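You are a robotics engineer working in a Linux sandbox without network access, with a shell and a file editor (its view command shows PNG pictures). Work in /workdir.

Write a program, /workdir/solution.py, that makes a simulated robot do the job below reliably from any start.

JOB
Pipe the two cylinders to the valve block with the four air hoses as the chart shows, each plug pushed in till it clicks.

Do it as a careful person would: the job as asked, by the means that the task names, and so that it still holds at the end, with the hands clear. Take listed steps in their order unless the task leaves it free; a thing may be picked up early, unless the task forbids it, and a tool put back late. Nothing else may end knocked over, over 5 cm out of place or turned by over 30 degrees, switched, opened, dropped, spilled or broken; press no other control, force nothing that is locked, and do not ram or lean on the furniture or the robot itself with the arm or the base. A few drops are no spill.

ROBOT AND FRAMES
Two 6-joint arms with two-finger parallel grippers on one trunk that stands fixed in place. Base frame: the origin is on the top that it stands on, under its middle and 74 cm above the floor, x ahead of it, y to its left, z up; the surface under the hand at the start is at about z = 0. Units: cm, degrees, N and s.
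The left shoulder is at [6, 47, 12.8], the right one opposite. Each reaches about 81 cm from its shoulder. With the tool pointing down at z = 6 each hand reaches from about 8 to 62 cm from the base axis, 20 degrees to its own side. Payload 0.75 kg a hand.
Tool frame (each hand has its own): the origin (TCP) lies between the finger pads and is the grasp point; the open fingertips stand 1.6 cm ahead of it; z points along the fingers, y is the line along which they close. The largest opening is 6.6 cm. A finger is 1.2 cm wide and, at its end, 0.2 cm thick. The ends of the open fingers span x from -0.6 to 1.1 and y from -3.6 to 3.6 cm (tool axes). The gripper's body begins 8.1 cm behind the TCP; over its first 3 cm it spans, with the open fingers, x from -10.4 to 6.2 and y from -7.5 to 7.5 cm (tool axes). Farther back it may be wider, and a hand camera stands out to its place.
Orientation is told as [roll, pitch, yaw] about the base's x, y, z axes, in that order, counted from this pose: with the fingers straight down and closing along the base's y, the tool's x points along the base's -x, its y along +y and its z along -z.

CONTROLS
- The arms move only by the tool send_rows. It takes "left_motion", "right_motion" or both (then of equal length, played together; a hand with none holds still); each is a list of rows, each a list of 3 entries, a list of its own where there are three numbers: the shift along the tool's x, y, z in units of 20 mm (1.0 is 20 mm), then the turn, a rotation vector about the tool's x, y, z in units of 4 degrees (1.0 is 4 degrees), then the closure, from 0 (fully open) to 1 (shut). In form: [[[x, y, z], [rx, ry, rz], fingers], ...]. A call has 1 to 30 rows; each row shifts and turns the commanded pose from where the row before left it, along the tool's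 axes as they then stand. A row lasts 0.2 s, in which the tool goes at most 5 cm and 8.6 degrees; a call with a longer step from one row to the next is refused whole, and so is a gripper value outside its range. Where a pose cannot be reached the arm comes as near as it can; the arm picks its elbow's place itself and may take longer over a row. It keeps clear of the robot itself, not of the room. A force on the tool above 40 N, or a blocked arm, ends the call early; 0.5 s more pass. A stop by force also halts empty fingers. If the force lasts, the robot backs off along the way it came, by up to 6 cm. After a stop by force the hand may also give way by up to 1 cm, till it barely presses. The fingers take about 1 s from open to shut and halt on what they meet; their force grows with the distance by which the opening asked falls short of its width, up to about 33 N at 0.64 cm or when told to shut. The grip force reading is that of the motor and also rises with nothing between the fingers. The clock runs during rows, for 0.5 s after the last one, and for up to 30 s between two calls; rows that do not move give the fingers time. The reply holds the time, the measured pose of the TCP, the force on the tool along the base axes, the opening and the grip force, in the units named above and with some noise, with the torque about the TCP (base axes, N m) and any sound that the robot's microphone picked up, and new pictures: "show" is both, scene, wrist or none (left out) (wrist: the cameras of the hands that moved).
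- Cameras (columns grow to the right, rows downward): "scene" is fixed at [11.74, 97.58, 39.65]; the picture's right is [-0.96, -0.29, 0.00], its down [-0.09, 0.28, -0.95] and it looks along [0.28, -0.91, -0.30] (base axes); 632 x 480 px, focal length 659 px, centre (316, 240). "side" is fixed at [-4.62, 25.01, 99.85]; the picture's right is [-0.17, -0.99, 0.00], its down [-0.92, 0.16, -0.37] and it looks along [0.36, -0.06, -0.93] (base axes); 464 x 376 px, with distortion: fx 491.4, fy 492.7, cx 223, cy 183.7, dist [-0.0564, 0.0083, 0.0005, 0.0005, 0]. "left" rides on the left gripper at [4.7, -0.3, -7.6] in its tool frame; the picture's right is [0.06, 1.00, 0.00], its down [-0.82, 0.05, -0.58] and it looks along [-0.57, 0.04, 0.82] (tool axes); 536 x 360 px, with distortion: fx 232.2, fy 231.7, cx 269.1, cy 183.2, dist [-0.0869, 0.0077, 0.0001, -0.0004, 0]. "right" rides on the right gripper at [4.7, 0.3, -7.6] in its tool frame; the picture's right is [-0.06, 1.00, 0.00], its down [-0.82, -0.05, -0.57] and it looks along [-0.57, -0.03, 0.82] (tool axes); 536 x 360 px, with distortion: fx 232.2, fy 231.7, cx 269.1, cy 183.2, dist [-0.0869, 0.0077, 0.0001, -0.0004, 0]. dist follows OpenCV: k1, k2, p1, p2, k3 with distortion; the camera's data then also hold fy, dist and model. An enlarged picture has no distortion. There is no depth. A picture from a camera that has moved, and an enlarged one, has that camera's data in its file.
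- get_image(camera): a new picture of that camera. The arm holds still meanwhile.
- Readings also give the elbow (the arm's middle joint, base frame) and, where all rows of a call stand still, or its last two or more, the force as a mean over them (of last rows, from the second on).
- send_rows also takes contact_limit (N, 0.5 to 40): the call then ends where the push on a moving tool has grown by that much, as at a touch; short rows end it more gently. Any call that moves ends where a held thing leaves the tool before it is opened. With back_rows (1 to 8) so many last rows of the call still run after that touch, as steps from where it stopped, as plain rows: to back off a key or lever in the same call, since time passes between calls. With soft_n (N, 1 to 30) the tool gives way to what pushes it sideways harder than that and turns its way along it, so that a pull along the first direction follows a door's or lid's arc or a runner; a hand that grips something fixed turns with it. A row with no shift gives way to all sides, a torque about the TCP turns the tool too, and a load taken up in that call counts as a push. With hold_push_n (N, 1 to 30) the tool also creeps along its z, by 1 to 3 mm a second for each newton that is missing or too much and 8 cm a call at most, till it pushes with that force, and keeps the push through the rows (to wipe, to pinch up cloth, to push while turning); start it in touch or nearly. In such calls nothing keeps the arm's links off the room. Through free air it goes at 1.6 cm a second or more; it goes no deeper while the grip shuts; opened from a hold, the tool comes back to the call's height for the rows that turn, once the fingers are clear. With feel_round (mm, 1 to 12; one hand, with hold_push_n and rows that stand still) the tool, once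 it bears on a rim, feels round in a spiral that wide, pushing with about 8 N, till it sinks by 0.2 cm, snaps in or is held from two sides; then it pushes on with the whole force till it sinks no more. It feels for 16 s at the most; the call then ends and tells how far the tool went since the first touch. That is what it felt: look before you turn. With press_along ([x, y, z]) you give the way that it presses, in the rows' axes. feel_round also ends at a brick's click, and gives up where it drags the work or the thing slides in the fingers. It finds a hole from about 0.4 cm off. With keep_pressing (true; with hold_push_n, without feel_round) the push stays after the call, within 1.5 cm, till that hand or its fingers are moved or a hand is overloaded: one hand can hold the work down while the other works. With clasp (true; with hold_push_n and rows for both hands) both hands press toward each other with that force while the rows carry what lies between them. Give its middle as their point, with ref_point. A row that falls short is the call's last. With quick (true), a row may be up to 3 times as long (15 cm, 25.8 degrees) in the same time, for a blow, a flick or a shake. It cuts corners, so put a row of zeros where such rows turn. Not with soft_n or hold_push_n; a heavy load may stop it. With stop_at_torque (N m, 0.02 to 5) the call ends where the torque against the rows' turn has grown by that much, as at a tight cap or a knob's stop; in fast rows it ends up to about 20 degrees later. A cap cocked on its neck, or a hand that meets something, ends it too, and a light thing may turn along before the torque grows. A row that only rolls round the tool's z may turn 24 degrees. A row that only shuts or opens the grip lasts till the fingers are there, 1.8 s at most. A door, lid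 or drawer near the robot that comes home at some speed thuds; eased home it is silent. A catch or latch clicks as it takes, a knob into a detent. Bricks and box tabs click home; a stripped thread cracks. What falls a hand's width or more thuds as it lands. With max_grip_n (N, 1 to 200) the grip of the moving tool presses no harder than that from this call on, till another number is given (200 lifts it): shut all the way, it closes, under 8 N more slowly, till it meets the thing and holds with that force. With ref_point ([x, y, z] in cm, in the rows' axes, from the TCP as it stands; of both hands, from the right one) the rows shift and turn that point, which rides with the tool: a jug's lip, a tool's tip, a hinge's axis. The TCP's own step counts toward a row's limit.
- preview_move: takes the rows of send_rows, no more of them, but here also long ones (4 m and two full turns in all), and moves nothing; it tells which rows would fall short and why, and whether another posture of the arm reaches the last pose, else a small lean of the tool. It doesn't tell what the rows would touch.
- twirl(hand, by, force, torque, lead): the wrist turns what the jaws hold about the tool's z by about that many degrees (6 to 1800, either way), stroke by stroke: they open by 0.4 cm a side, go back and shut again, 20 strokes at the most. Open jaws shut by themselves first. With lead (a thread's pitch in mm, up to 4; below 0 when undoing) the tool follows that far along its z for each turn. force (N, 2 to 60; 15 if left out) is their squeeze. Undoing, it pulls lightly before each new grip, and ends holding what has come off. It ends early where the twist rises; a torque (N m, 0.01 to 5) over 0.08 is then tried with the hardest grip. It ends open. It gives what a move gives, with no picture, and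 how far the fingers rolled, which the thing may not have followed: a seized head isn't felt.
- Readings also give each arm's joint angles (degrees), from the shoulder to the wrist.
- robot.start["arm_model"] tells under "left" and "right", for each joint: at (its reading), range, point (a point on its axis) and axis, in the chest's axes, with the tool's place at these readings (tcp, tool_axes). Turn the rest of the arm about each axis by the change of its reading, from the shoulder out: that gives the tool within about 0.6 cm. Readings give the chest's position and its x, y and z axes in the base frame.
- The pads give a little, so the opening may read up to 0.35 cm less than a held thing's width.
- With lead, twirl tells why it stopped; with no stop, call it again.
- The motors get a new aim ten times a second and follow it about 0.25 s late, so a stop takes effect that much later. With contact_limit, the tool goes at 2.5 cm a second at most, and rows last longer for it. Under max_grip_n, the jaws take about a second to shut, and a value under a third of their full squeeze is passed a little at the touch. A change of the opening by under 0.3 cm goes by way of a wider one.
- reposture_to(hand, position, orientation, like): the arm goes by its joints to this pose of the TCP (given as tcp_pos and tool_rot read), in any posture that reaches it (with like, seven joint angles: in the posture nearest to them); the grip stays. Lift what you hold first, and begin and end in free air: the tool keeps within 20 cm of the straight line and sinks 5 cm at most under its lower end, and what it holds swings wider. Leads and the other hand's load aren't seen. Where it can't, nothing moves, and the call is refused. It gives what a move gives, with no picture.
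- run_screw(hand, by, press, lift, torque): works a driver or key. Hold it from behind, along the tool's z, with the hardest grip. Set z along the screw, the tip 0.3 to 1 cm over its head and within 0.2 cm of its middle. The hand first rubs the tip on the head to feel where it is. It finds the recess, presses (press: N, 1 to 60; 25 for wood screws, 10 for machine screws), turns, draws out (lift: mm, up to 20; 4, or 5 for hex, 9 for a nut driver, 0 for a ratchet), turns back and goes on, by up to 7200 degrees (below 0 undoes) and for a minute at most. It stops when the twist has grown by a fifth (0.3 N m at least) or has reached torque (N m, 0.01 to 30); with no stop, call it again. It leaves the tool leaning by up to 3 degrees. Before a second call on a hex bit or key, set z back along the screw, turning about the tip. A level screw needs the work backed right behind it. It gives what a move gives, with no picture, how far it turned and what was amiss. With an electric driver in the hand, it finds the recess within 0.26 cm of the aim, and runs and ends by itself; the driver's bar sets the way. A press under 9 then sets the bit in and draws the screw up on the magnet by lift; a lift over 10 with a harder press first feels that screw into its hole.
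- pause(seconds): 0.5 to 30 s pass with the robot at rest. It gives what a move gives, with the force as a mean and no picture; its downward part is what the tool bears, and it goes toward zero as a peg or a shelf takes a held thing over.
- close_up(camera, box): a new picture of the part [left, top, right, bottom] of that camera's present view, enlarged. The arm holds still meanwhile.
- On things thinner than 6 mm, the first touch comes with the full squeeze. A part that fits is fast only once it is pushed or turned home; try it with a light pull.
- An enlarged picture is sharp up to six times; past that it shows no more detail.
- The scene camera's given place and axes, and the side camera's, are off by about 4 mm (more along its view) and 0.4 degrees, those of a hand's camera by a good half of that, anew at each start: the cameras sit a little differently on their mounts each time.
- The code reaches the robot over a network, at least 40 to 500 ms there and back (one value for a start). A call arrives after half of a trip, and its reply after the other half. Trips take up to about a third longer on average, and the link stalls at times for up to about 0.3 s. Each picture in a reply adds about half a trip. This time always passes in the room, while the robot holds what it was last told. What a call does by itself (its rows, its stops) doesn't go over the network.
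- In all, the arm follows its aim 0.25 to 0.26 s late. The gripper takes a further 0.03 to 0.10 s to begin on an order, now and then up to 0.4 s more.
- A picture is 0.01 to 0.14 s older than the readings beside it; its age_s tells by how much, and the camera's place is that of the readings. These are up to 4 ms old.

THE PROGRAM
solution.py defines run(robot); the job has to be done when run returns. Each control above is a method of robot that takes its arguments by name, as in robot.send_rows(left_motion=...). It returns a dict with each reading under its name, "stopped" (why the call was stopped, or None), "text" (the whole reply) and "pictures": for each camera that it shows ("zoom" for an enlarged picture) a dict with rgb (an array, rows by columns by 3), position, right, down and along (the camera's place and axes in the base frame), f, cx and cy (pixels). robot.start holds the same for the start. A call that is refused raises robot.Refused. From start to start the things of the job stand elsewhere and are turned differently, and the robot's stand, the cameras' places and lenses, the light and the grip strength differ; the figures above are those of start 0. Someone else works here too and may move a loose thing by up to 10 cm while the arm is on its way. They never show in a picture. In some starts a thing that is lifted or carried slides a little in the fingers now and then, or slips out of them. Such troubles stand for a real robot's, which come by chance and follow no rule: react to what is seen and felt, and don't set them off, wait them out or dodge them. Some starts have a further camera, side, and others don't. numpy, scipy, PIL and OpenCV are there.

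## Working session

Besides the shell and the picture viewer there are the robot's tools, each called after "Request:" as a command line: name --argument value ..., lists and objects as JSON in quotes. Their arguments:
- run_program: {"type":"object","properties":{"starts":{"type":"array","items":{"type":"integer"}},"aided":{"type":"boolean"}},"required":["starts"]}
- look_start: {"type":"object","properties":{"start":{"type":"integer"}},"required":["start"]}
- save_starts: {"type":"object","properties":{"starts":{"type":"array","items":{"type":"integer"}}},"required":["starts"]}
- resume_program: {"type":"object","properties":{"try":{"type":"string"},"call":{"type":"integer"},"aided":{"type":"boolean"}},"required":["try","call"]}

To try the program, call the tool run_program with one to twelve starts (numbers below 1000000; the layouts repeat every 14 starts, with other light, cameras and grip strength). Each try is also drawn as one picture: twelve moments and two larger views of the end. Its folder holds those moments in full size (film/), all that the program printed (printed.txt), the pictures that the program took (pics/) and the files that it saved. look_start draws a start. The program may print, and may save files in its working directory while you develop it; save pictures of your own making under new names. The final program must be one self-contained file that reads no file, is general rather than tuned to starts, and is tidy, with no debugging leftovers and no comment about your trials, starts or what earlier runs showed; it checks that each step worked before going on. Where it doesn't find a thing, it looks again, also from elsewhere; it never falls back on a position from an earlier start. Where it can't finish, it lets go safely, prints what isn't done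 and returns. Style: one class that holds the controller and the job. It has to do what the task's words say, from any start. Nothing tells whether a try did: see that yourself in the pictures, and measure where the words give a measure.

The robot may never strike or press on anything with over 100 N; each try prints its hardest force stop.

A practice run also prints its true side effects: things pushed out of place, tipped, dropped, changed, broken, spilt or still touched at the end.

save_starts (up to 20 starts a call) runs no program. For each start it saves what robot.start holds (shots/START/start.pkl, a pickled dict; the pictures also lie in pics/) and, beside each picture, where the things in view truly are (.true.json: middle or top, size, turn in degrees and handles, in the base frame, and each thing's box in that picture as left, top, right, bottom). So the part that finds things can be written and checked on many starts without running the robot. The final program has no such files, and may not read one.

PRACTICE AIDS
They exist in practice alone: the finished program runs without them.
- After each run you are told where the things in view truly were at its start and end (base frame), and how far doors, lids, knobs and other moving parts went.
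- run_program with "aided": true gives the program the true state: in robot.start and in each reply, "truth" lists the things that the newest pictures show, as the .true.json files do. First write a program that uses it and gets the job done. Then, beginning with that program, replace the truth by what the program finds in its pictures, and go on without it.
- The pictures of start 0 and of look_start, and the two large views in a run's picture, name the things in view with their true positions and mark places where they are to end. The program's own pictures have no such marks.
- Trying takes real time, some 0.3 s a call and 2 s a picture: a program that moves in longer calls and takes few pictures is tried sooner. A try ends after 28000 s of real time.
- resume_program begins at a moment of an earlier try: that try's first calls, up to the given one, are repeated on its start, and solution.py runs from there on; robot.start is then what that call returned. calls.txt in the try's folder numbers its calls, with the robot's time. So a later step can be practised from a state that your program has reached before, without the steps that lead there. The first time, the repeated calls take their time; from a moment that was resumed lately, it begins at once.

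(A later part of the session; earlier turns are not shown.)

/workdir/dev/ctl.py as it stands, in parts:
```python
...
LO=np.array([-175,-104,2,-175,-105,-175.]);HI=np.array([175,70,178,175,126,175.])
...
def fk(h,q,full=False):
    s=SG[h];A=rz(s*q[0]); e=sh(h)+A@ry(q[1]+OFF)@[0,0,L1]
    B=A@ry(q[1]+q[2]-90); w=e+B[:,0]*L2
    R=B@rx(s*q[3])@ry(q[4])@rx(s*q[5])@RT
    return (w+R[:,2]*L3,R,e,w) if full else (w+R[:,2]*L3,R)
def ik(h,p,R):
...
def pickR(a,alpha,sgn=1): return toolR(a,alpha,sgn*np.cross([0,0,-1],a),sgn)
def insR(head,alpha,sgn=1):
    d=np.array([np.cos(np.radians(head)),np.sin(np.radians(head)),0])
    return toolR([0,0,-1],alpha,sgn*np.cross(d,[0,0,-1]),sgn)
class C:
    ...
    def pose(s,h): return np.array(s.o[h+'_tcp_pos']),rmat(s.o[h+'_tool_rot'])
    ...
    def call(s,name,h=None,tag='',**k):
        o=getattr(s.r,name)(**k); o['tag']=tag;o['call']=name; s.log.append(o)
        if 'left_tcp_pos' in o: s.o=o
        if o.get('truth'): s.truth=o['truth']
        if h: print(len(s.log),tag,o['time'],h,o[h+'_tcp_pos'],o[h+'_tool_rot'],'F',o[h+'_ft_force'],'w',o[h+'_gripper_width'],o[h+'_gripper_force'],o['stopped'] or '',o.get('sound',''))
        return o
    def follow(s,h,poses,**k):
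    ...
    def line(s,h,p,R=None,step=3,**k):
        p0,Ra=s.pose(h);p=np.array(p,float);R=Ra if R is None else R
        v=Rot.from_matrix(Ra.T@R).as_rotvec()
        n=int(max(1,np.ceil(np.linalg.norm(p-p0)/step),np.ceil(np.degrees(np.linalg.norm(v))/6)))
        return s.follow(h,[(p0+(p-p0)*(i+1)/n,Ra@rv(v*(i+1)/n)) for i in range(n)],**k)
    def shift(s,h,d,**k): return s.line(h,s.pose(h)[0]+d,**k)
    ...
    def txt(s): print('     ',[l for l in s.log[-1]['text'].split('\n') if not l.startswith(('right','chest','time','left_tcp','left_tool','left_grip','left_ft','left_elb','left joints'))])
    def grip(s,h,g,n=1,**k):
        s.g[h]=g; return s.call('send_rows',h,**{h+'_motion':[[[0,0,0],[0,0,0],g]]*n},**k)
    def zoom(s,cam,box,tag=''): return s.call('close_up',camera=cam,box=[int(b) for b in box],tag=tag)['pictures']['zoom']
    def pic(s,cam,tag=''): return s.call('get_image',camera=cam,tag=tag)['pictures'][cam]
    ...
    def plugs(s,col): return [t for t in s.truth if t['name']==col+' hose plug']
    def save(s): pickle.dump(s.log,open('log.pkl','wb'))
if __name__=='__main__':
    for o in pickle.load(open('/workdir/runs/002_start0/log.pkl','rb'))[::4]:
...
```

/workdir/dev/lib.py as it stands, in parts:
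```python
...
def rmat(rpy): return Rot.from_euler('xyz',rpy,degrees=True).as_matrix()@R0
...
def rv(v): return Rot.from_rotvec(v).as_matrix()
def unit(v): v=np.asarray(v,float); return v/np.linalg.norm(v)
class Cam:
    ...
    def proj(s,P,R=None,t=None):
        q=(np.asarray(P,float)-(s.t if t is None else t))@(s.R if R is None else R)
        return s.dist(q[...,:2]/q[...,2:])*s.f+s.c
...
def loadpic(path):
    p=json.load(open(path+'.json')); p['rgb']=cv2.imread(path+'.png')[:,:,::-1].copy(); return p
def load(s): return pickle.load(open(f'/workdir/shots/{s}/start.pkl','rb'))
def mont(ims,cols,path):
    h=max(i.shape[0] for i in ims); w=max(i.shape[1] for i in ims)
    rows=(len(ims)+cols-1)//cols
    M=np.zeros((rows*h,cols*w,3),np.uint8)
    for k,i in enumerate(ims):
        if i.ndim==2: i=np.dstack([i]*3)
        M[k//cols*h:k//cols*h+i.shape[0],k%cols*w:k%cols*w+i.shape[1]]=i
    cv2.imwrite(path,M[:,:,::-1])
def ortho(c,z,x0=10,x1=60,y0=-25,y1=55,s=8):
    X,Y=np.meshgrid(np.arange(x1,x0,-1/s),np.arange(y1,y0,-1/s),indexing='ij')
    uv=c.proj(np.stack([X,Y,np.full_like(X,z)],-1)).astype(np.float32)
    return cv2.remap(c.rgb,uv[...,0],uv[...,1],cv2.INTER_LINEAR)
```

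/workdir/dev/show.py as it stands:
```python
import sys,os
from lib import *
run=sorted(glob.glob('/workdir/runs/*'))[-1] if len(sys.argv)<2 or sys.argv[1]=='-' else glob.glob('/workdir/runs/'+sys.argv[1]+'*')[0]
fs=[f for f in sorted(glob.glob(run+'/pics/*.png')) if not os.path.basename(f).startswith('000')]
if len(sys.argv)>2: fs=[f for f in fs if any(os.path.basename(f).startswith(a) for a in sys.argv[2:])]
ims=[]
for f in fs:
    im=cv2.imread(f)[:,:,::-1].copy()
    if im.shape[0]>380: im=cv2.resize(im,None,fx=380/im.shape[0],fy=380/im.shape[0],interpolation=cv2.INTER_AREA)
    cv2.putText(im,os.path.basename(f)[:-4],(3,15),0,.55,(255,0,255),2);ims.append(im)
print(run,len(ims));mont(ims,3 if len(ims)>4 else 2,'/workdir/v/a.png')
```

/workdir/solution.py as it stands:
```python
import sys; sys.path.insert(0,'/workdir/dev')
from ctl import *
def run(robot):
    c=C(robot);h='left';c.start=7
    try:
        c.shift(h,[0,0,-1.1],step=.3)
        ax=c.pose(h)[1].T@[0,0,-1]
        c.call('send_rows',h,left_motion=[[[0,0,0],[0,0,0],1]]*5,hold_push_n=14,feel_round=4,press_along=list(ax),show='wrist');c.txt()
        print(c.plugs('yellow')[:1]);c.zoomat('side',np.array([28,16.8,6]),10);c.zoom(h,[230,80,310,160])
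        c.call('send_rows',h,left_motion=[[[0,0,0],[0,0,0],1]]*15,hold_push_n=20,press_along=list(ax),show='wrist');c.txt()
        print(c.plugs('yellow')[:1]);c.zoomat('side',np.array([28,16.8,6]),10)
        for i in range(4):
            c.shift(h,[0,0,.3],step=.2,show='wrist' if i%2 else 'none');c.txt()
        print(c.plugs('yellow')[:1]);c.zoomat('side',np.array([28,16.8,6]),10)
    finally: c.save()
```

```bash
cd /workdir/dev; python3 show.py; head -12 $(ls -d ../runs/*|tail -1)/printed.txt
```

```text
/workdir/runs/006_start7 10
1  24.5 left [27.28, 16.81, 7.41] [0.2, -60.1, -0.5] F [0.3, -1.3, 1.9] w 1.18 22.8  
2  30.7 left [27.11, 16.89, 6.26] [0.1, -61.0, -1.0] F [0.7, 0.9, 0.6] w 1.18 23.1 stopped in row 5 (left hand): it sank and bears again, or is held from two sides; the commanded pose is now the measured one 
      ['left_mean force: [-3.15, 2.28, 9.51]', 'left_wrist_torque: [-0.03, 0.01, -0.04]', 'left_joint angles: [83.0, 13.7, 0.0, 131.4, -78.3, 62.2, 140.1]', 'the left tool went since the first touch: [-0.17, 0.1, -0.85]', 'heard: snap', 'stopped in row 5 (left hand): it sank and bears again, or is held from two sides; the commanded pose is now the measured one']
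[{'name': 'yellow hose plug', 'centre': [28.3, 16.8, 5.8], 'size': [1.3, 1.3, 4.4], 'yaw': 4.0, 'tilt': 2, 'foot_top_z': [3.6, 8.0]}]
5  35.1 left [27.16, 16.89, 6.18] [-0.5, -62.1, -0.2] F [-8.5, 10.4, 21.1] w 1.19 22.9  
      ['left_mean force: [-8.34, 9.66, 19.65]', 'left_wrist_torque: [0.22, -0.02, 0.11]', 'left_joint angles: [83.3, 14.4, 0.0, 131.4, -79.2, 63.1, 141.6]']
[{'name': 'yellow hose plug', 'centre': [28.3, 16.8, 5.8], 'size': [1.3, 1.3, 4.4], 'yaw': 4.0, 'tilt': 1, 'foot_top_z': [3.6, 8.0]}]
7  36.5 left [27.16, 16.89, 6.18] [-0.4, -62.1, -0.3] F [-7.8, 6.8, 18.1] w 1.19 23.7  
      ['left_wrist_torque: [0.21, -0.11, 0.15]', 'left_joint angles: [83.3, 14.4, 0.0, 131.4, -79.2, 63.1, 141.6]']
8  37.6 left [27.17, 16.89, 6.19] [0.0, -61.9, -0.9] F [-4.7, 2.6, 9.6] w 1.19 22.7  
      ['left_wrist_torque: [0.16, -0.24, 0.12]', 'left_joint angles: [83.2, 14.3, 0.0, 131.4, -79.1, 62.9, 141.1]']
9  38.8 left [27.18, 16.89, 6.19] [0.2, -61.7, -1.1] F [-3.0, 1.3, 7.1] w 1.19 22.5  
```

View /workdir/v/a.png

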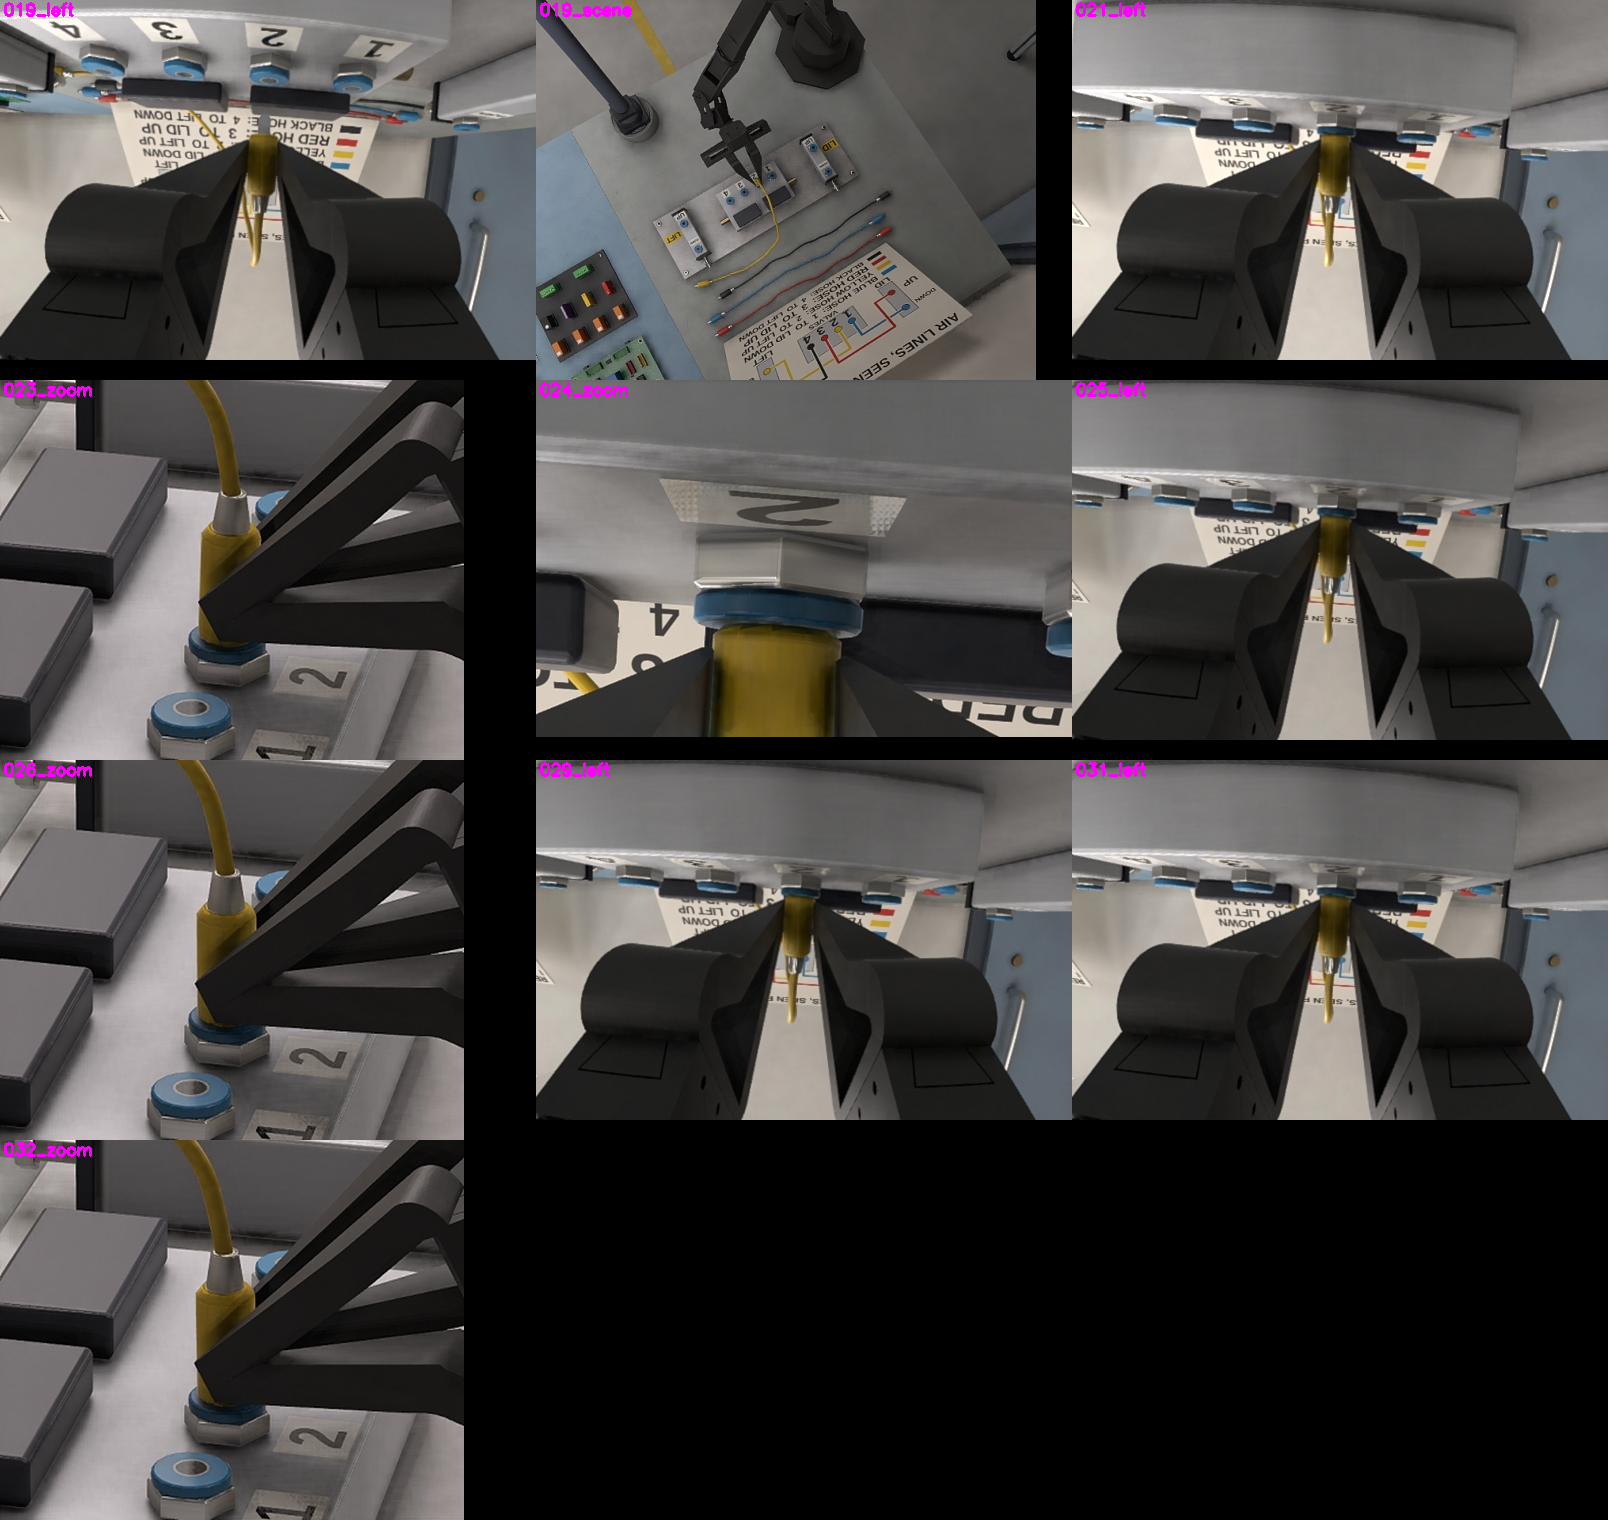

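```bash
cd /workdir
cd dev; cat > a.py <<'E'
from lib import *
PORT=np.array([[0,5.4,4.6],[0,1.8,4.6],[0,-1.8,4.6],[0,-5.4,4.6],[5.6,16.4,4.6],[-.8,16.4,4.6],[5.6,-16.4,4.6],[-.8,-16.4,4.6]])
def blobs(c,lo=6,hi=900):
    im=c.rgb.astype(float)+5; im/=np.median(im.reshape(-1,3),0)
    b=(im[...,2]-im[...,0])/(im[...,2]+im[...,0])
    n,l,st,ce=cv2.connectedComponentsWithStats((b>.27).astype(np.uint8))
    return np.array([ce[i] for i in range(1,n) if lo<st[i,4]<hi])
def pnp(c,O,rot=3,pos=.5):
    B=blobs(c);uv=c.proj(PORT+O);best=None
    for b in B:
        for u in uv:
            if np.linalg.norm(b-u)<30:
                d=np.linalg.norm(uv[:,None]+b-u-B[None],axis=2);sc=np.minimum(d.min(1),10).sum()
                if best is None or sc<best[0]: best=(sc,d.argmin(1),d.min(1)<10)
    _,j,ok=best
    f=lambda x:np.r_[(c.proj((PORT+O)[ok],rv(np.radians(x[:3]))@c.R,c.t+x[3:])-B[j[ok]]).ravel()/.4,x[:3]/rot,x[3:]/pos]
    r=least_squares(f,np.zeros(6));c.R=rv(np.radians(r.x[:3]))@c.R;c.t=c.t+r.x[3:]
    return r.x,r.fun[:-6]*.4
if __name__=='__main__':
  ims=[]
  for p,O in(('002_start0/pics/002_left',23.3),('002_start0/pics/017_left',23.3),('003_start7/pics/002_left',28.3)):
    c=Cam(loadpic('../runs/'+p));print(*pnp(c,[O,15,0]))
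  c=Cam(load(8)['pictures']['scene']);print(*pnp(c,[23.3,15,0],.4,.4))
  for z in(.8,4):
    im=ortho(c,z,23.3-8,23.3+14,-10,40,24)
    for k in range(-8,15,2): cv2.line(im,(0,(14-k)*24),(1200,(14-k)*24),(255,0,255),1);cv2.putText(im,str(k),(0,(14-k)*24),0,.5,(255,255,0),1)
    for k in range(-24,25,2): cv2.line(im,((25-k)*24,0),((25-k)*24,528),(255,0,255),1);cv2.putText(im,str(k),((25-k)*24,12),0,.4,(255,255,0),1)
    ims.append(im)
  mont(ims,1,'../v/a.png')
E
python3 a.py
```

```text
[ 0.92 -2.18 -0.95 -0.04  0.1  -0.27] [ 0.14 -0.13  0.05 -0.29 -0.25 -0.04 -0.28 -0.05 -0.15  0.26 -0.09  0.03  0.13  1.26  0.45 -0.96]
[ 0.99 -2.23 -2.24 -0.2   0.12 -0.16] [ 0.22 -0.61  0.16 -0.44  0.05  0.09  0.13  0.59 -0.5   1.46 -0.14 -0.95]
[ 2.17 -0.78  2.15 -0.16  0.05  0.46] [ 0.72 -0.26  0.74 -0.61  0.52 -0.31 -2.11  1.63 -0.42  0.09  0.57 -0.55]
[-0.4   0.18  0.4  -0.12 -0.03  0.44] [-0.66  0.9  -0.51  0.59  0.84 -0.9  -0.29 -1.88  0.2   0.25 -0.16  0.11  0.61  0.94]
```

View /workdir/v/a.png

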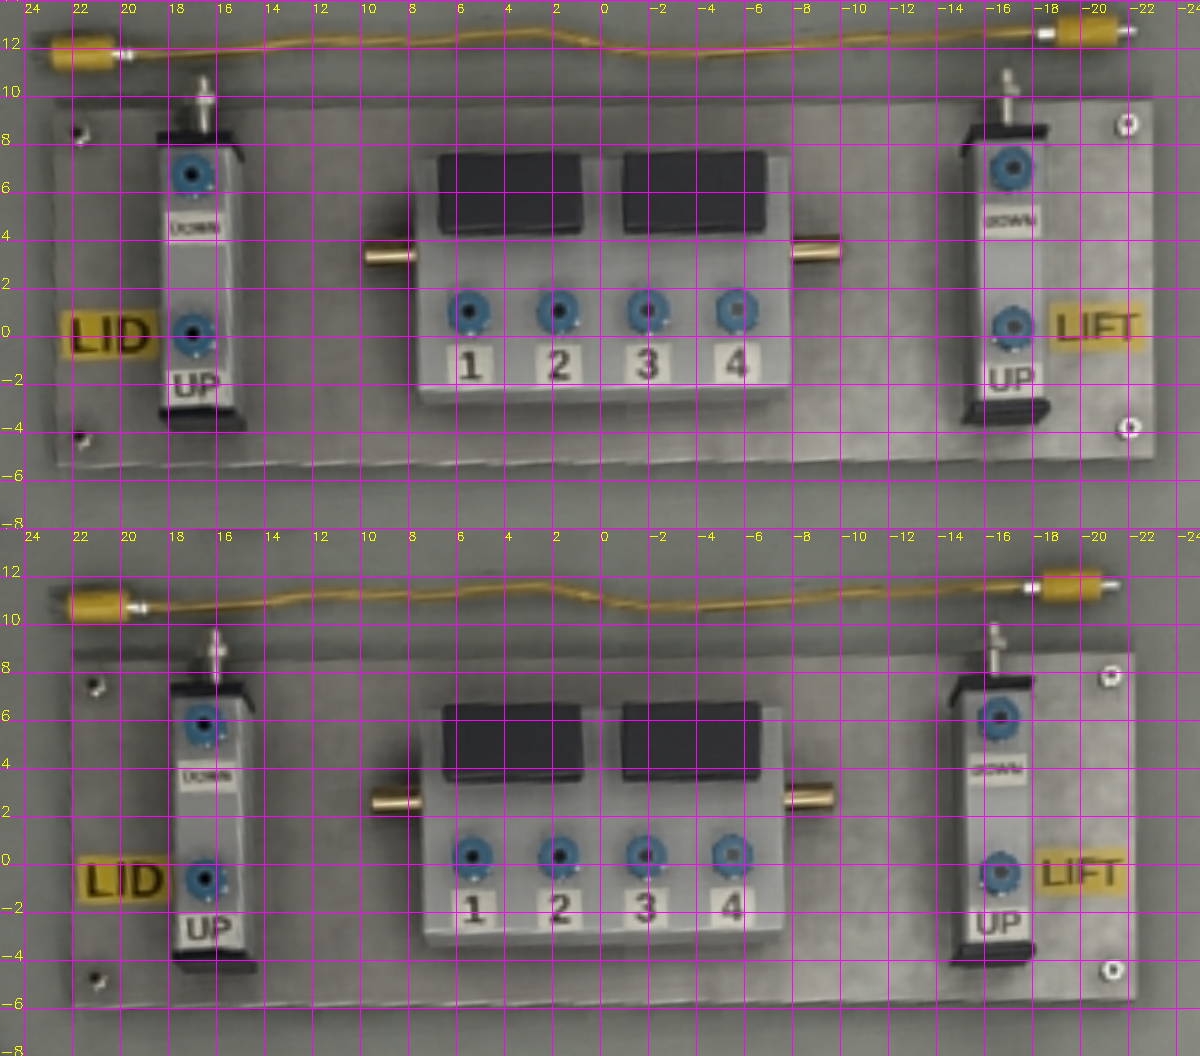

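```bash
cd /workdir/dev; cat > a.py <<'E'
from ctl import *
def box(x,y,z,n=(2,2,2)): return np.array(np.meshgrid(np.linspace(*x,n[0]),np.linspace(*y,n[1]),np.linspace(*z,n[2]))).reshape(3,-1).T
def hand(w):
    P=[]
    for z,x0,x1,t in((1.6,-.6,.6,.2),(0,-.7,1.0,.9),(-2,-.9,1.5,1.9),(-4,-1.1,2,2.9),(-6,-1.3,2.4,3.8),(-7.5,-1.4,2.4,4.0)):
        for s in(-1,1): P+=[[x0,s*w/2,z],[x1,s*w/2,z],[x0,s*(w/2+t),z],[(x0+x1)/2+.4,s*(w/2+t),z]]
    return [np.array(P),box((-3.2,3.2),(-5.3,5.3),(-10.6,-8.1)),box((3.6,6.2),(-1.5,1.5),(-10.2,-7.6)),box((-10.4,-5.5),(-2.3,2.3),(-13,-8.6)),box((-2.5,2.5),(-3,3),(-20,-11))]
ims=[]
for run,i,h,key in(('002_start0',-2,'left','zoom'),('003_start7',-1,'left','side'),('003_start7',-2,'left','zoom'),('003_start7',11,'left','scene')):
    L=pickle.load(open(f'../runs/{run}/log.pkl','rb'));i%=len(L)
    c=Cam(L[i]['pictures'][key]);o=[l for l in L[:i+1] if 'left_tcp_pos' in l][-1]
    p,R=np.array(o[h+'_tcp_pos']),rmat(o[h+'_tool_rot'])
    k={'zoom':1.5,'side':4,'scene':4}[key]
    im=(255*(c.rgb/255)**.55).astype(np.uint8);im=cv2.resize(im,None,fx=k,fy=k,interpolation=cv2.INTER_CUBIC)
    for P,col in zip(hand(o[h+'_gripper_width']),[(255,0,0),(0,255,0),(255,0,255),(0,255,255),(255,255,0)]):
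        for u in c.proj(p+P@R.T): cv2.circle(im,tuple(((u+.5)*k).astype(int)),3,col,-1)
    if key!='zoom':
        u,v=(c.proj(p-R[:,2]*8)*k).astype(int);im=im[max(v-300,0):v+300,max(u-350,0):u+350]
    ims.append(im[:700,:800])
mont(ims,2,'../v/a.png')
E
python3 a.py
```

```text
(no output)
```

View /workdir/v/a.png

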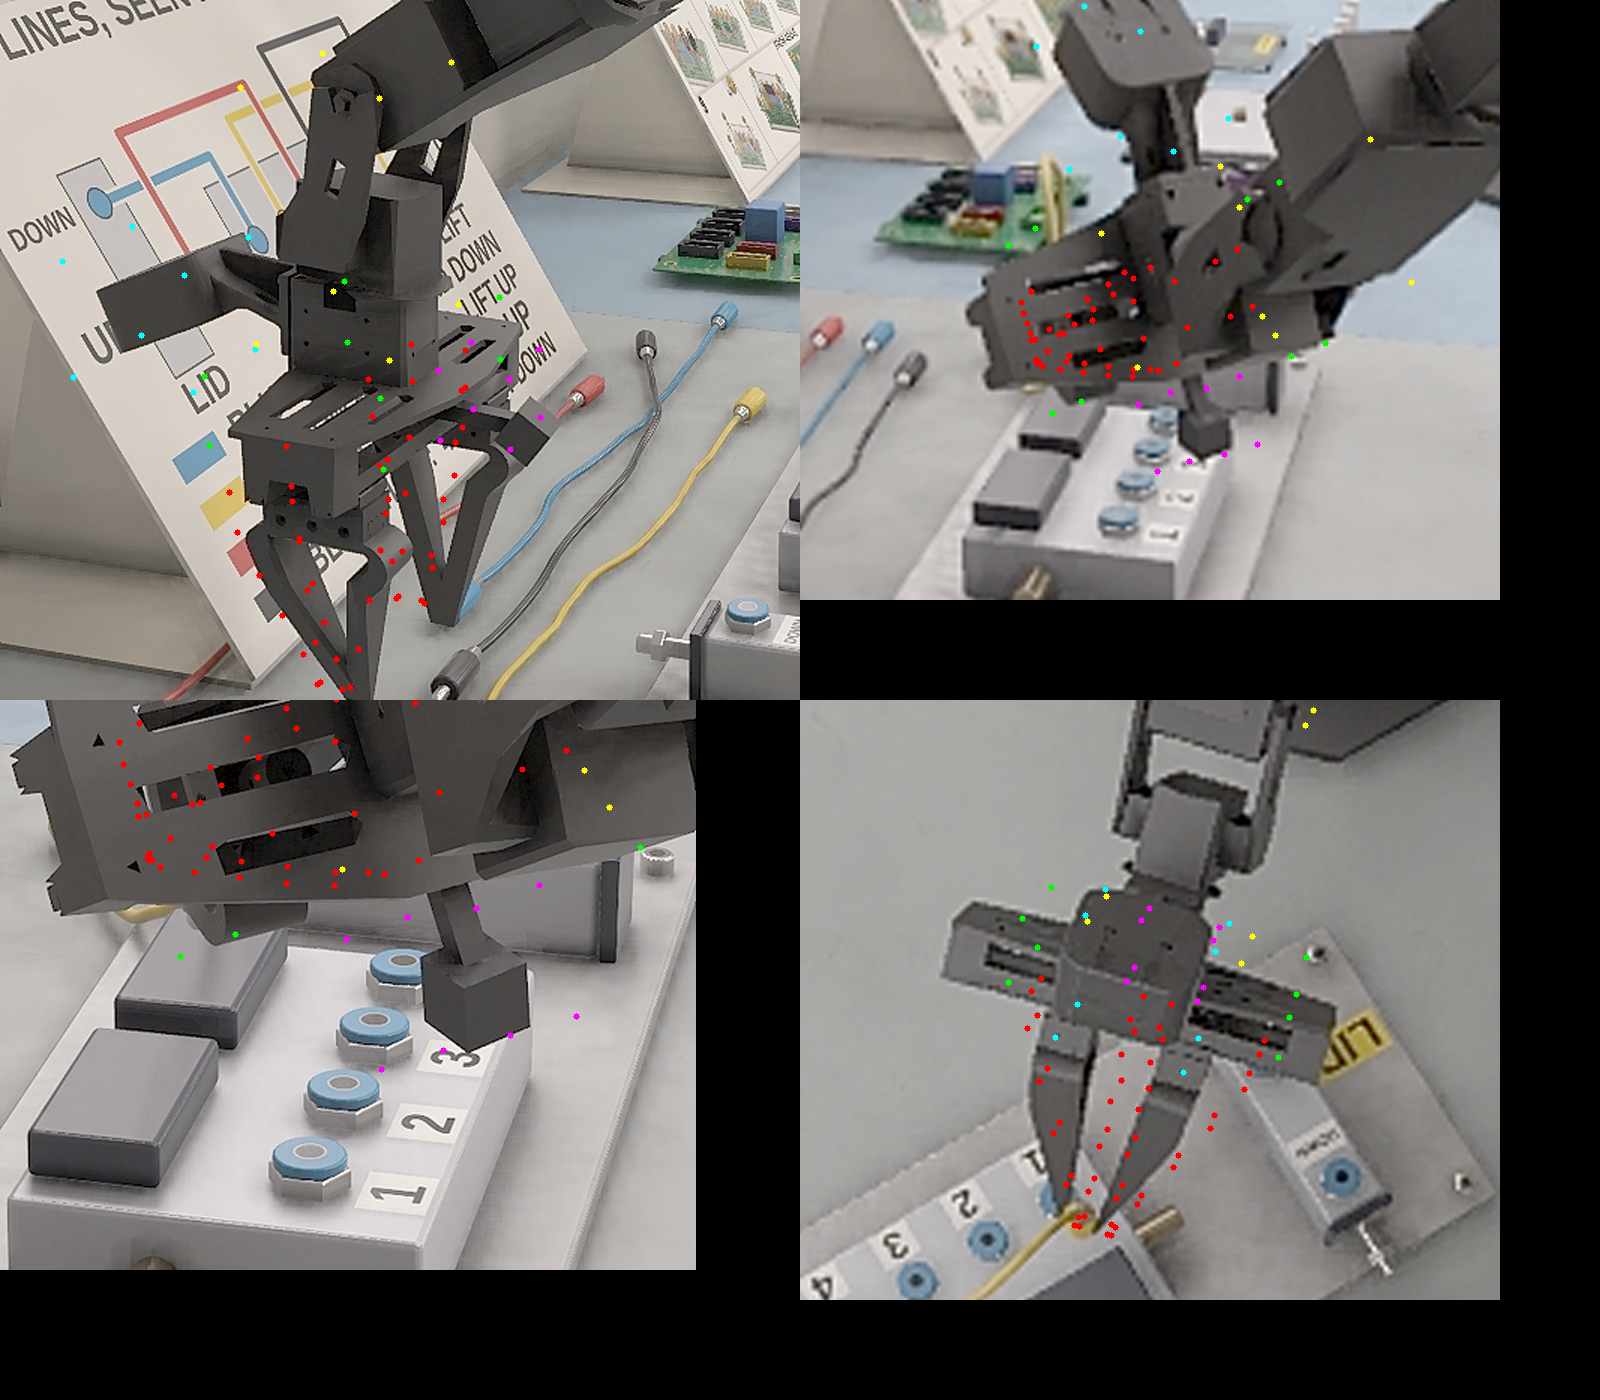

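```bash
cd /workdir/dev; cat > plan.py <<'E'
from ctl import *
PORTS={'1':(0,5.4),'2':(0,1.8),'3':(0,-1.8),'4':(0,-5.4),'LID DOWN':(5.6,16.4),'LID UP':(-.8,16.4),'LIFT DOWN':(5.6,-16.4),'LIFT UP':(-.8,-16.4)}
CHART={'black':('4','LIFT DOWN'),'blue':('1','LID DOWN'),'yellow':('2','LIFT UP'),'red':('3','LID UP')}
BOXES=np.array([[-5.3,9.7,-23,23,0,.8],[-2.8,6.3,-7.6,7.6,0,3.8],[3,6.2,-6.6,6.6,0,5],[-.9,.9,-6.3,6.3,0,4.6],[2.4,3.6,-9.8,9.8,1.6,2.8]]+
  [b for y in(-16.4,16.4) for b in([-4,7.6,y-1.6,y+1.6,0,3.9],[7.6,10.2,y-.6,y+.6,1.6,2.8],[4.7,6.5,y-.9,y+.9,0,4.6],[-1.7,.1,y-.9,y+.9,0,4.6])])
def grid(x,y,z,n): return np.array(np.meshgrid(np.linspace(*x,n[0]),np.linspace(*y,n[1]),np.linspace(*z,n[2]))).reshape(3,-1).T
BODY=np.vstack([grid((-2.2,2.4),(-7.5,7.5),(-10.8,-8.1),(3,9,2)),grid((4,6.2),(-1.2,1.2),(-9.6,-7.5),(2,2,2)),grid((-10.4,-4),(-2.3,2.3),(-12.5,-8.6),(4,3,2)),grid((-2.7,2.7),(-3,3),(-21,-13),(2,2,3))])
def fingers(w):
    P=[]
    for z,x0,x1,y0,y1 in((1.6,-.6,.6,0,.2),(.4,-.8,.95,0,.8),(-1,-1.1,1.4,.1,1.4),(-2.5,-1.4,1.9,.3,2),(-4,-1.8,2.3,.5,2.4),(-5.5,-2,2.6,.7,2.6),(-7,-1.5,1.5,.8,2.6)):
        P+=[[x,s*(w/2+y),z] for s in(-1,1) for x in(x0,x1) for y in(y0,y1)]
    return np.array(P)
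UP=np.array([0,0,1.]);GZ=1.2
class J(C):
    h='left'
    def port(s,n): return s.O+[*PORTS[n],4.6]
    def gaps(s,P,floor=True):
        B=np.vstack([BOXES]+[[x-.7,x+.7,y-.7,y+.7,4.6,9] for x,y in(PORTS[n] for n in s.done)])
        L=(P-s.O)[:,None]
        d=np.maximum(B[:,0::2]-L,L-B[:,1::2])
        g=(np.linalg.norm(np.maximum(d,0),axis=2)+np.minimum(d.max(2),0)).min(1)
        face=(s.chart[0]-P[:,0])*.891+P[:,2]*.454
        g=np.minimum(g,np.maximum.reduce([face,abs(P[:,1]-s.chart[1])-21,P[:,2]-26.5]))
        g=np.minimum(g,np.hypot(P[:,0],P[:,1])-6)
        g=np.minimum(g,np.hypot(P[:,0]-6,P[:,1]-47)-np.where(P[:,2]<10,11,7))
        return np.minimum(g,P[:,2]) if floor else g
    def room(s,p,R,w):
        F=fingers(w);return s.gaps(p+BODY@R.T).min(),s.gaps(p+F@R.T,False).min()
    def solve(s,p,R):
        Q=[q for q in ik('left',p,R) if q[4]>15 and (q>LO+6).all() and (q<HI-5).all() and q[2]>25]
        return Q[0] if Q else None
    def grasp(s,P,a):
        best=None
        for al in(60,64,56,68):
            for be in(0,8,-8,15,-15,22,-22):
                R=rv(a*np.radians(be))@pickR(a,al);p=P-a*.25-R[:,2]*GZ
                q=s.solve(p,R)
                if q is None or s.solve(p-R[:,2]*8,R) is None: continue
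                b,f=s.room(p,R,2.8)
                if b<.6 or f<.25: continue
                cost=abs(al-60)*.15+abs(be)*.08+2*max(0,2-b)+3*max(0,1-f)
                if best is None or cost<best[0]: best=(cost,p,R,al,be)
        return best
    def entry(s,n,al):
        best=None
        for hd in range(-90,61,15):
            R=insR(hd,al);p=s.port(n)+UP*1.45-R[:,2]*GZ
            q=s.solve(p,R)
            if q is None or s.solve(p+UP*9,R) is None or s.solve(p-R[:,2]*5,R) is None: continue
            b,f=s.room(p,R,2.4)
            cost=abs(hd)*.02+2*max(0,2-b)+3*max(0,.6-f)+.1*max(0,35-q[4])
            if b>.6 and f>.1 and(best is None or cost<best[0]): best=(cost,p,R,hd)
        return best
    def reach(s,q,p):
        q=q.copy()
        for _ in range(12):
            e=p-fk('left',q)[0]
            if e@e<1e-4: break
            Jm=np.array([(fk('left',q+d)[0]-p+e)/.1 for d in np.eye(6)[:3]*.1]).T
            q[:3]+=np.clip(np.linalg.solve(Jm.T@Jm+1e-4*np.eye(3),Jm.T@e),-10,10)
        return q
    def travel(s,p,R,**k):
        q0=s.q('left');q1=s.solve(p,R);p0=s.pose('left')[0];best=None
        for arch in(0,4,8,14):
            Q=[q0]
            for t in np.linspace(0,1,41)[1:]:
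                q=q0+(q1-q0)*t;Q.append(s.reach(q,p0+(p-p0)*t+UP*arch*min(1,4*t,4-4*t)))
            poses=[fk('left',q) for q in Q]
            m=min(min(s.room(*ps,3)) for ps in poses[2:-2]) if all((q>LO).all() and (q<HI).all() for q in Q) else -9
            if best is None or m>best[0]+.3: best=(m,poses,arch)
            if m>2: break
        print('   travel',round(best[0],1),best[2],q1)
        poses=best[1];out=[];last=poses[0]
        for a,b in zip(poses,poses[1:]):
            v=Rot.from_matrix(a[1].T@b[1]).as_rotvec()
            for t in(.25,.5,.75,1):
                c=(a[0]+(b[0]-a[0])*t,a[1]@rv(v*t))
                if np.linalg.norm(c[0]-last[0])>2.5 or Rot.from_matrix(last[1].T@c[1]).magnitude()>np.radians(5.5): out.append(c);last=c
        return s.follow('left',out+[(p,R)],**k)
E
cat > aided.py <<'E'
from plan import *
class A(J):
    def ends(s,col):
        hs=[t for t in s.truth if t['name']==col+' air hose'];out=[]
        for t in s.plugs(col):
            P=np.array(t['centre'])
            if not hs: continue
            E=np.array(hs[0]['corners']);e=E[np.linalg.norm(E-P,axis=1).argmin()]
            out.append((P,unit(P-e)))
        return out
    def survey(s):
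        s.g['left']=0
        s.travel(s.O+[9,0,34],rmat([0,28,0]),show='both',tag='survey');tr=s.truth
        s.zoom('left',[30,0,290,173],'surveyR');s.zoom('left',[246,0,506,173],'surveyL')
        s.truth=tr
    def run(s):
        h='left';s.done={}
        x=[t for t in s.truth if t['name'] in('plug-in relay',)][0]['centre'][0]-8.5
        s.O=np.array([x,15,0]);s.chart=(x+25.2,15);print('O',s.O)
        s.line('right',[25,-40,25],rmat([0,0,0]))
        for it in range(10):
            s.survey();opts=[]
            for k,(col,ports) in enumerate(CHART.items()):
                left=[n for n in ports if n not in s.done]
                E=[(P,a) for P,a in s.ends(col) if not any(np.linalg.norm(P-s.port(n)-UP*1.2)<.6 for n in s.done)]
                if left: print(col,E)
                for i,(P,a) in enumerate(E):
                    g=s.grasp(P,a) if left else None
                    if g is None: continue
                    for n in left:
                        e=s.entry(n,g[3])
                        if e is None: continue
                        cost=g[0]+e[0]+k*3-(20 if len(left)==1 else 0)
                        if len(E)==2:
                            o=E[1-i];d=np.linalg.norm(o[0]-s.port(n));cost+=.1*abs(d-27)+(3 if s.grasp(*o) is None else 0)
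                        opts.append((cost,col,P,a,g,n,e))
            if not opts: print('no options');break
            cost,col,P,a,(_,p,R,al,be),n,(_,pi,Ri,hd)=min(opts,key=lambda o:o[0])
            print('==',col,P,a,al,be,n,hd)
            s.g[h]=.57
            s.travel(p-R[:,2]*8,R)
            s.line(h,p-R[:,2]*3,R);s.line(h,p-R[:,2]*2,R,show='wrist',tag='pre '+col);s.zoom(h,[205,85,325,205],'prez '+col)
            s.line(h,p+UP*.5,R,step=1)
            s.shift(h,-UP*1.6,step=.3,contact_limit=5)
            s.grip(h,1)
            s.shift(h,-R[:,2]*9,show='wrist',tag='held '+col);print(s.ends(col))
            if not 1<s.o['left_gripper_width']<1.4: print('MISSED');continue
            s.travel(pi+UP*9,Ri)
            s.line(h,pi+UP*3.2,Ri,step=2)
            for j in range(3):
                s.pic(h,'hover '+col+' '+n)
                if j!=1: s.zoom(h,[205,45,325,215],'hoverz '+col+' '+n)
                E=s.ends(col) or [(np.array(t['centre']),-UP) for t in s.plugs(col)]
                Pc,ac=min(E,key=lambda e:np.linalg.norm(e[0]-s.pose(h)[0]));tip=Pc+2.2*ac
                d=s.port(n)+UP*(1.2,.8,.5)[j]-tip;print('   d',d,ac)
                s.shift(h,d,step=1)
            o=s.call('send_rows',h,left_motion=[[[0,0,0],[0,0,0],1]]*5,hold_push_n=14,feel_round=4,press_along=list(s.pose(h)[1].T@-UP),show='wrist',tag='fed '+col+' '+n);s.txt()
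            s.zoom(h,[205,85,325,205],'seat '+col+' '+n)
            print(s.plugs(col))
            if 'snap' in o['text']: s.done[n]=col
            s.grip(h,.62)
            s.shift(h,-Ri[:,2]*5,show='wrist',tag='left '+col+' '+n);s.shift(h,UP*10-Ri[:,2]*2)
            if len(s.done)==8: break
        s.survey();print('DONE',s.done)
E
cat > ../solution.py <<'E'
import sys; sys.path.insert(0,'/workdir/dev')
from aided import *
def run(robot):
    c=A(robot)
    try: c.run()
    finally: c.save()
E
python3 - <<'E'
from plan import *
import time
class R_: start=load(0)
j=J(R_);j.done={}
for x in(18.3,23.3,28.3):
    j.O=np.array([x,15,0]);j.chart=(x+25.2,15)
    for done in([],['LID UP','LIFT UP','1','3']):
        j.done=done
        print(x,[(n,(lambda e:e and (round(e[0],1),e[3]))(j.entry(n,60))) for n in PORTS if n not in done])
    j.done=[]
    print(j.solve(j.O+[9,0,34],rmat([0,28,0])))
    for dx in(12,14,17,20,23.3):
        print('  ',dx,[(lambda g:g and (g[3],g[4]))(j.grasp(j.O+[dx,y,.65],np.array([0,np.sign(y),0.]))) for y in(-29,-25,-21,-17,-13,13,17,21,25,29)])
E
```

```text
18.3 [('1', (0.0, 0)), ('2', (0.0, 0)), ('3', (0.0, 0)), ('4', (0.6, -30)), ('LID DOWN', (0.6, 30)), ('LID UP', (0.6, 30)), ('LIFT DOWN', (np.float64(1.0), -30)), ('LIFT UP', (np.float64(3.9), -60))]
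18.3 [('2', (0.0, 0)), ('4', (np.float64(2.8), 0)), ('LID DOWN', (np.float64(3.3), 45)), ('LIFT DOWN', (np.float64(2.7), -45))]
None
   12 [(64, 0), (60, 0), (60, -8), (68, 0), (60, -8), (60, 8), (68, 0), (60, 8), (60, 0), (64, 0)]
   14 [(60, 0), (60, 0), (60, 0), (60, 0), (60, 0), (60, 0), (60, 0), (60, 0), (60, 0), (60, 0)]
   17 [(60, 0), (60, 0), (60, 0), (60, 0), (60, 0), (60, 0), (60, 0), (60, 0), (60, 0), (60, 0)]
   20 [(60, 8), (60, 8), (60, 8), (60, 8), (60, 8), (60, -8), (60, -8), (60, -8), (60, -8), (60, -8)]
   23.3 [(60, 22), (60, 22), (60, 22), (60, 22), (60, 22), (60, -22), (60, -22), (60, -22), (60, -22), (60, -22)]
23.3 [('1', (0.0, 0)), ('2', (0.0, 0)), ('3', (0.0, 0)), ('4', (0.3, -15)), ('LID DOWN', (0.6, 30)), ('LID UP', (0.6, 30)), ('LIFT DOWN', (0.6, -30)), ('LIFT UP', (0.9, -45))]
23.3 [('2', (0.0, 0)), ('4', (np.float64(1.7), 0)), ('LID DOWN', (np.float64(0.9), 0)), ('LIFT DOWN', (np.float64(0.9), 0))]
None
   12 [(64, 0), (60, 0), (60, -8), (68, 0), (60, -8), (60, 8), (68, 0), (60, 8), (60, 0), (64, 0)]
   14 [(60, 0), (60, 0), (60, 0), (60, 0), (60, 0), (60, 0), (60, 0), (60, 0), (60, 0), (60, 0)]
   17 [(60, 8), (60, 0), (60, 0), (60, 0), (60, 0), (60, 0), (60, 0), (60, 0), (60, 0), (60, 0)]
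   20 [(60, 22), (60, 8), (60, 8), (60, 8), (60, 8), (60, -8), (60, -8), (60, -8), (60, -8), (60, -8)]
   23.3 [None, (60, 22), (60, 22), (60, 22), (60, 22), (60, -22), (60, -22), (60, -22), (60, -22), (60, -22)]
28.3 [('1', (0.0, 0)), ('2', (0.0, 0)), ('3', (0.0, 0)), ('4', (0.0, 0)), ('LID DOWN', (0.6, 30)), ('LID UP', (0.3, 15)), ('LIFT DOWN', (0.6, -30)), ('LIFT UP', (0.6, -30))]
28.3 [('2', (0.0, 0)), ('4', (0.0, 0)), ('LID DOWN', (np.float64(0.9), 0)), ('LIFT DOWN', (np.float64(0.9), 0))]
None
   12 [(60, 8), (60, 0), (60, -8), (68, 0), (60, -8), (60, 8), (68, 0), (60, 8), (60, 0), (64, 0)]
   14 [(56, 8), (60, 0), (60, 0), (60, 0), (60, 0), (60, 0), (60, 0), (60, 0), (60, 0), (60, 0)]
   17 [(56, 22), (60, 8), (60, 0), (60, 0), (60, 0), (60, 0), (60, 0), (60, 0), (60, 0), (60, 0)]
   20 [None, (60, 15), (60, 8), (60, 8), (60, 8), (60, -8), (60, -8), (60, -8), (60, -8), (60, -8)]
   23.3 [None, (56, 22), (60, 22), (60, 22), (60, 22), (60, -22), (60, -22), (60, -22), (60, -22), (60, -22)]
```

```bash
cd /workdir/dev; cat > a.py <<'E'
from plan import *
d=load(0);j=J(type('R',(),{'start':d}));c0=Cam(d['pictures']['left']);p0,Ra=j.pose('left')
tc=Ra.T@(c0.t-p0);Rc=Ra.T@c0.R;print(tc,Rc)
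for x in(18.3,28.3):
  G=grid((-6,26),(-32,34),(.6,.6),(17,23,1))+[x,15,0];res=[]
  for dx in range(-15,30,3):
    for y in(10,15,20,25):
      for z in range(26,50,2):
        for pit in range(-30,31,5):
          for yaw in(0,180):
            R=rz(yaw)@rmat([0,pit,0]);p=np.array([x+dx,y,z]);q=j.solve(p,R)
            if q is None: continue
            uv=c0.proj(G,R@Rc,p+R@tc);lim=np.interp(uv[:,0],[0,185,200,330,343,536],[165,125,250,250,135,165])
            res.append((((uv[:,0]>5)&(uv[:,0]<531)&(uv[:,1]>4)&(uv[:,1]<lim)).mean().round(3),dx,y,z,pit,yaw,q.round()))
  res.sort(key=lambda r:(-r[0],r[3]))
  for r in res[:5]+[r for r in res if r[4]>=0 and r[5]==0][:5]: print(x,r)
E
python3 a.py
```

```text
[ 4.74 -0.29 -7.56] [[ 0.06 -0.82 -0.57]
 [ 1.    0.05  0.03]
 [ 0.   -0.57  0.82]]
18.3 (np.float64(0.957), -15, 10, 34, -30, 0, array([109.,   9.,  61., -32., 116.,  96.]))
18.3 (np.float64(0.957), -15, 25, 36, -25, 0, array([117., -17.,  86., -26., 120., 105.]))
18.3 (np.float64(0.954), -15, 25, 30, -30, 0, array([120., -19., 101., -28., 112., 113.]))
18.3 (np.float64(0.954), -15, 15, 34, -30, 0, array([112.,  -1.,  74., -31., 115., 101.]))
18.3 (np.float64(0.954), -15, 20, 36, -25, 0, array([112.,  -9.,  78., -26., 118., 101.]))
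18.3 (np.float64(0.831), 0, 20, 38, 0, 0, array([ 66.,  -5.,  65.,  -0., 120.,  66.]))
18.3 (np.float64(0.831), 3, 25, 38, 0, 0, array([ 55., -10.,  71.,  -0., 119.,  55.]))
18.3 (np.float64(0.829), 0, 25, 38, 0, 0, array([ 61., -13.,  74.,  -0., 119.,  61.]))
18.3 (np.float64(0.826), 3, 20, 38, 0, 0, array([ 60.,  -2.,  62.,  -0., 120.,  60.]))
18.3 (np.float64(0.821), 0, 25, 36, 0, 0, array([ 61., -15.,  80.,  -0., 115.,  61.]))
28.3 (np.float64(0.969), -15, 25, 38, -25, 0, array([ 93., -21.,  85., -28., 115.,  81.]))
28.3 (np.float64(0.962), -15, 15, 40, -25, 0, array([ 92.,   1.,  59., -29., 118.,  78.]))
28.3 (np.float64(0.957), -15, 10, 34, -30, 0, array([ 94.,   5.,  67., -31., 107.,  84.]))
28.3 (np.float64(0.957), -15, 25, 36, -25, 0, array([ 93., -22.,  90., -27., 111.,  83.]))
28.3 (np.float64(0.957), -15, 10, 38, -25, 0, array([ 92.,  10.,  51., -28., 117.,  78.]))
28.3 (np.float64(0.829), 0, 25, 38, 0, 0, array([ 45.,  -1.,  61.,  -0., 120.,  45.]))
28.3 (np.float64(0.821), 0, 25, 36, 0, 0, array([ 45.,  -3.,  68.,  -0., 115.,  45.]))
28.3 (np.float64(0.818), 3, 25, 36, 0, 0, array([ 41.,   1.,  62.,  -0., 116.,  41.]))
28.3 (np.float64(0.816), 3, 25, 36, 5, 0, array([ 39.,   4.,  59.,   4., 121.,  41.]))
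28.3 (np.float64(0.808), 0, 25, 34, 0, 0, array([ 45.,  -5.,  74.,  -0., 111.,  45.]))
```

```bash
cd /workdir/dev; python3 - <<'E'
s=open('aided.py').read()
a=s.index("        s.travel(s.O+[9,0,34]");b=s.index("    def run")
s=s[:a]+"""        tr=[]
        for dx in(-1,14):
            s.travel(s.O+[dx,2,30],rmat([0,0,0]),show='both' if dx>0 else 'wrist',tag='survey');tr+=[t for t in s.truth if t not in tr]
            if dx>0: s.zoom('left',[20,0,290,180],'surveyR');s.zoom('left',[246,0,516,180],'surveyL')
        s.truth=tr
"""+s[b:]
s=s.replace("            if not hs: continue\n","            if not hs or any(np.linalg.norm(P-o[0])<1 for o in out): continue\n")
open('aided.py','w').write(s)
E
python3 - <<'E'
from plan import *
j=J(type('R',(),{'start':load(0)}))
for x in(18.3,23.3,28.3):
  for dx in(-1,14): print(j.solve(np.array([x+dx,17,30]),rmat([0,0,0])))
E
```

```text
[ 69.36  -5.94  83.    -0.   102.93  69.36]
[ 48.76  10.23  62.91  -0.   106.87  48.76]
[ 61.48  -1.88  78.4   -0.   103.48  61.48]
[ 43.79  18.85  50.24  -0.   110.9   43.79]
[ 54.63   3.49  71.86  -0.   104.65  54.63]
[ 39.57  32.56  27.24  -0.   120.2   39.57]
```

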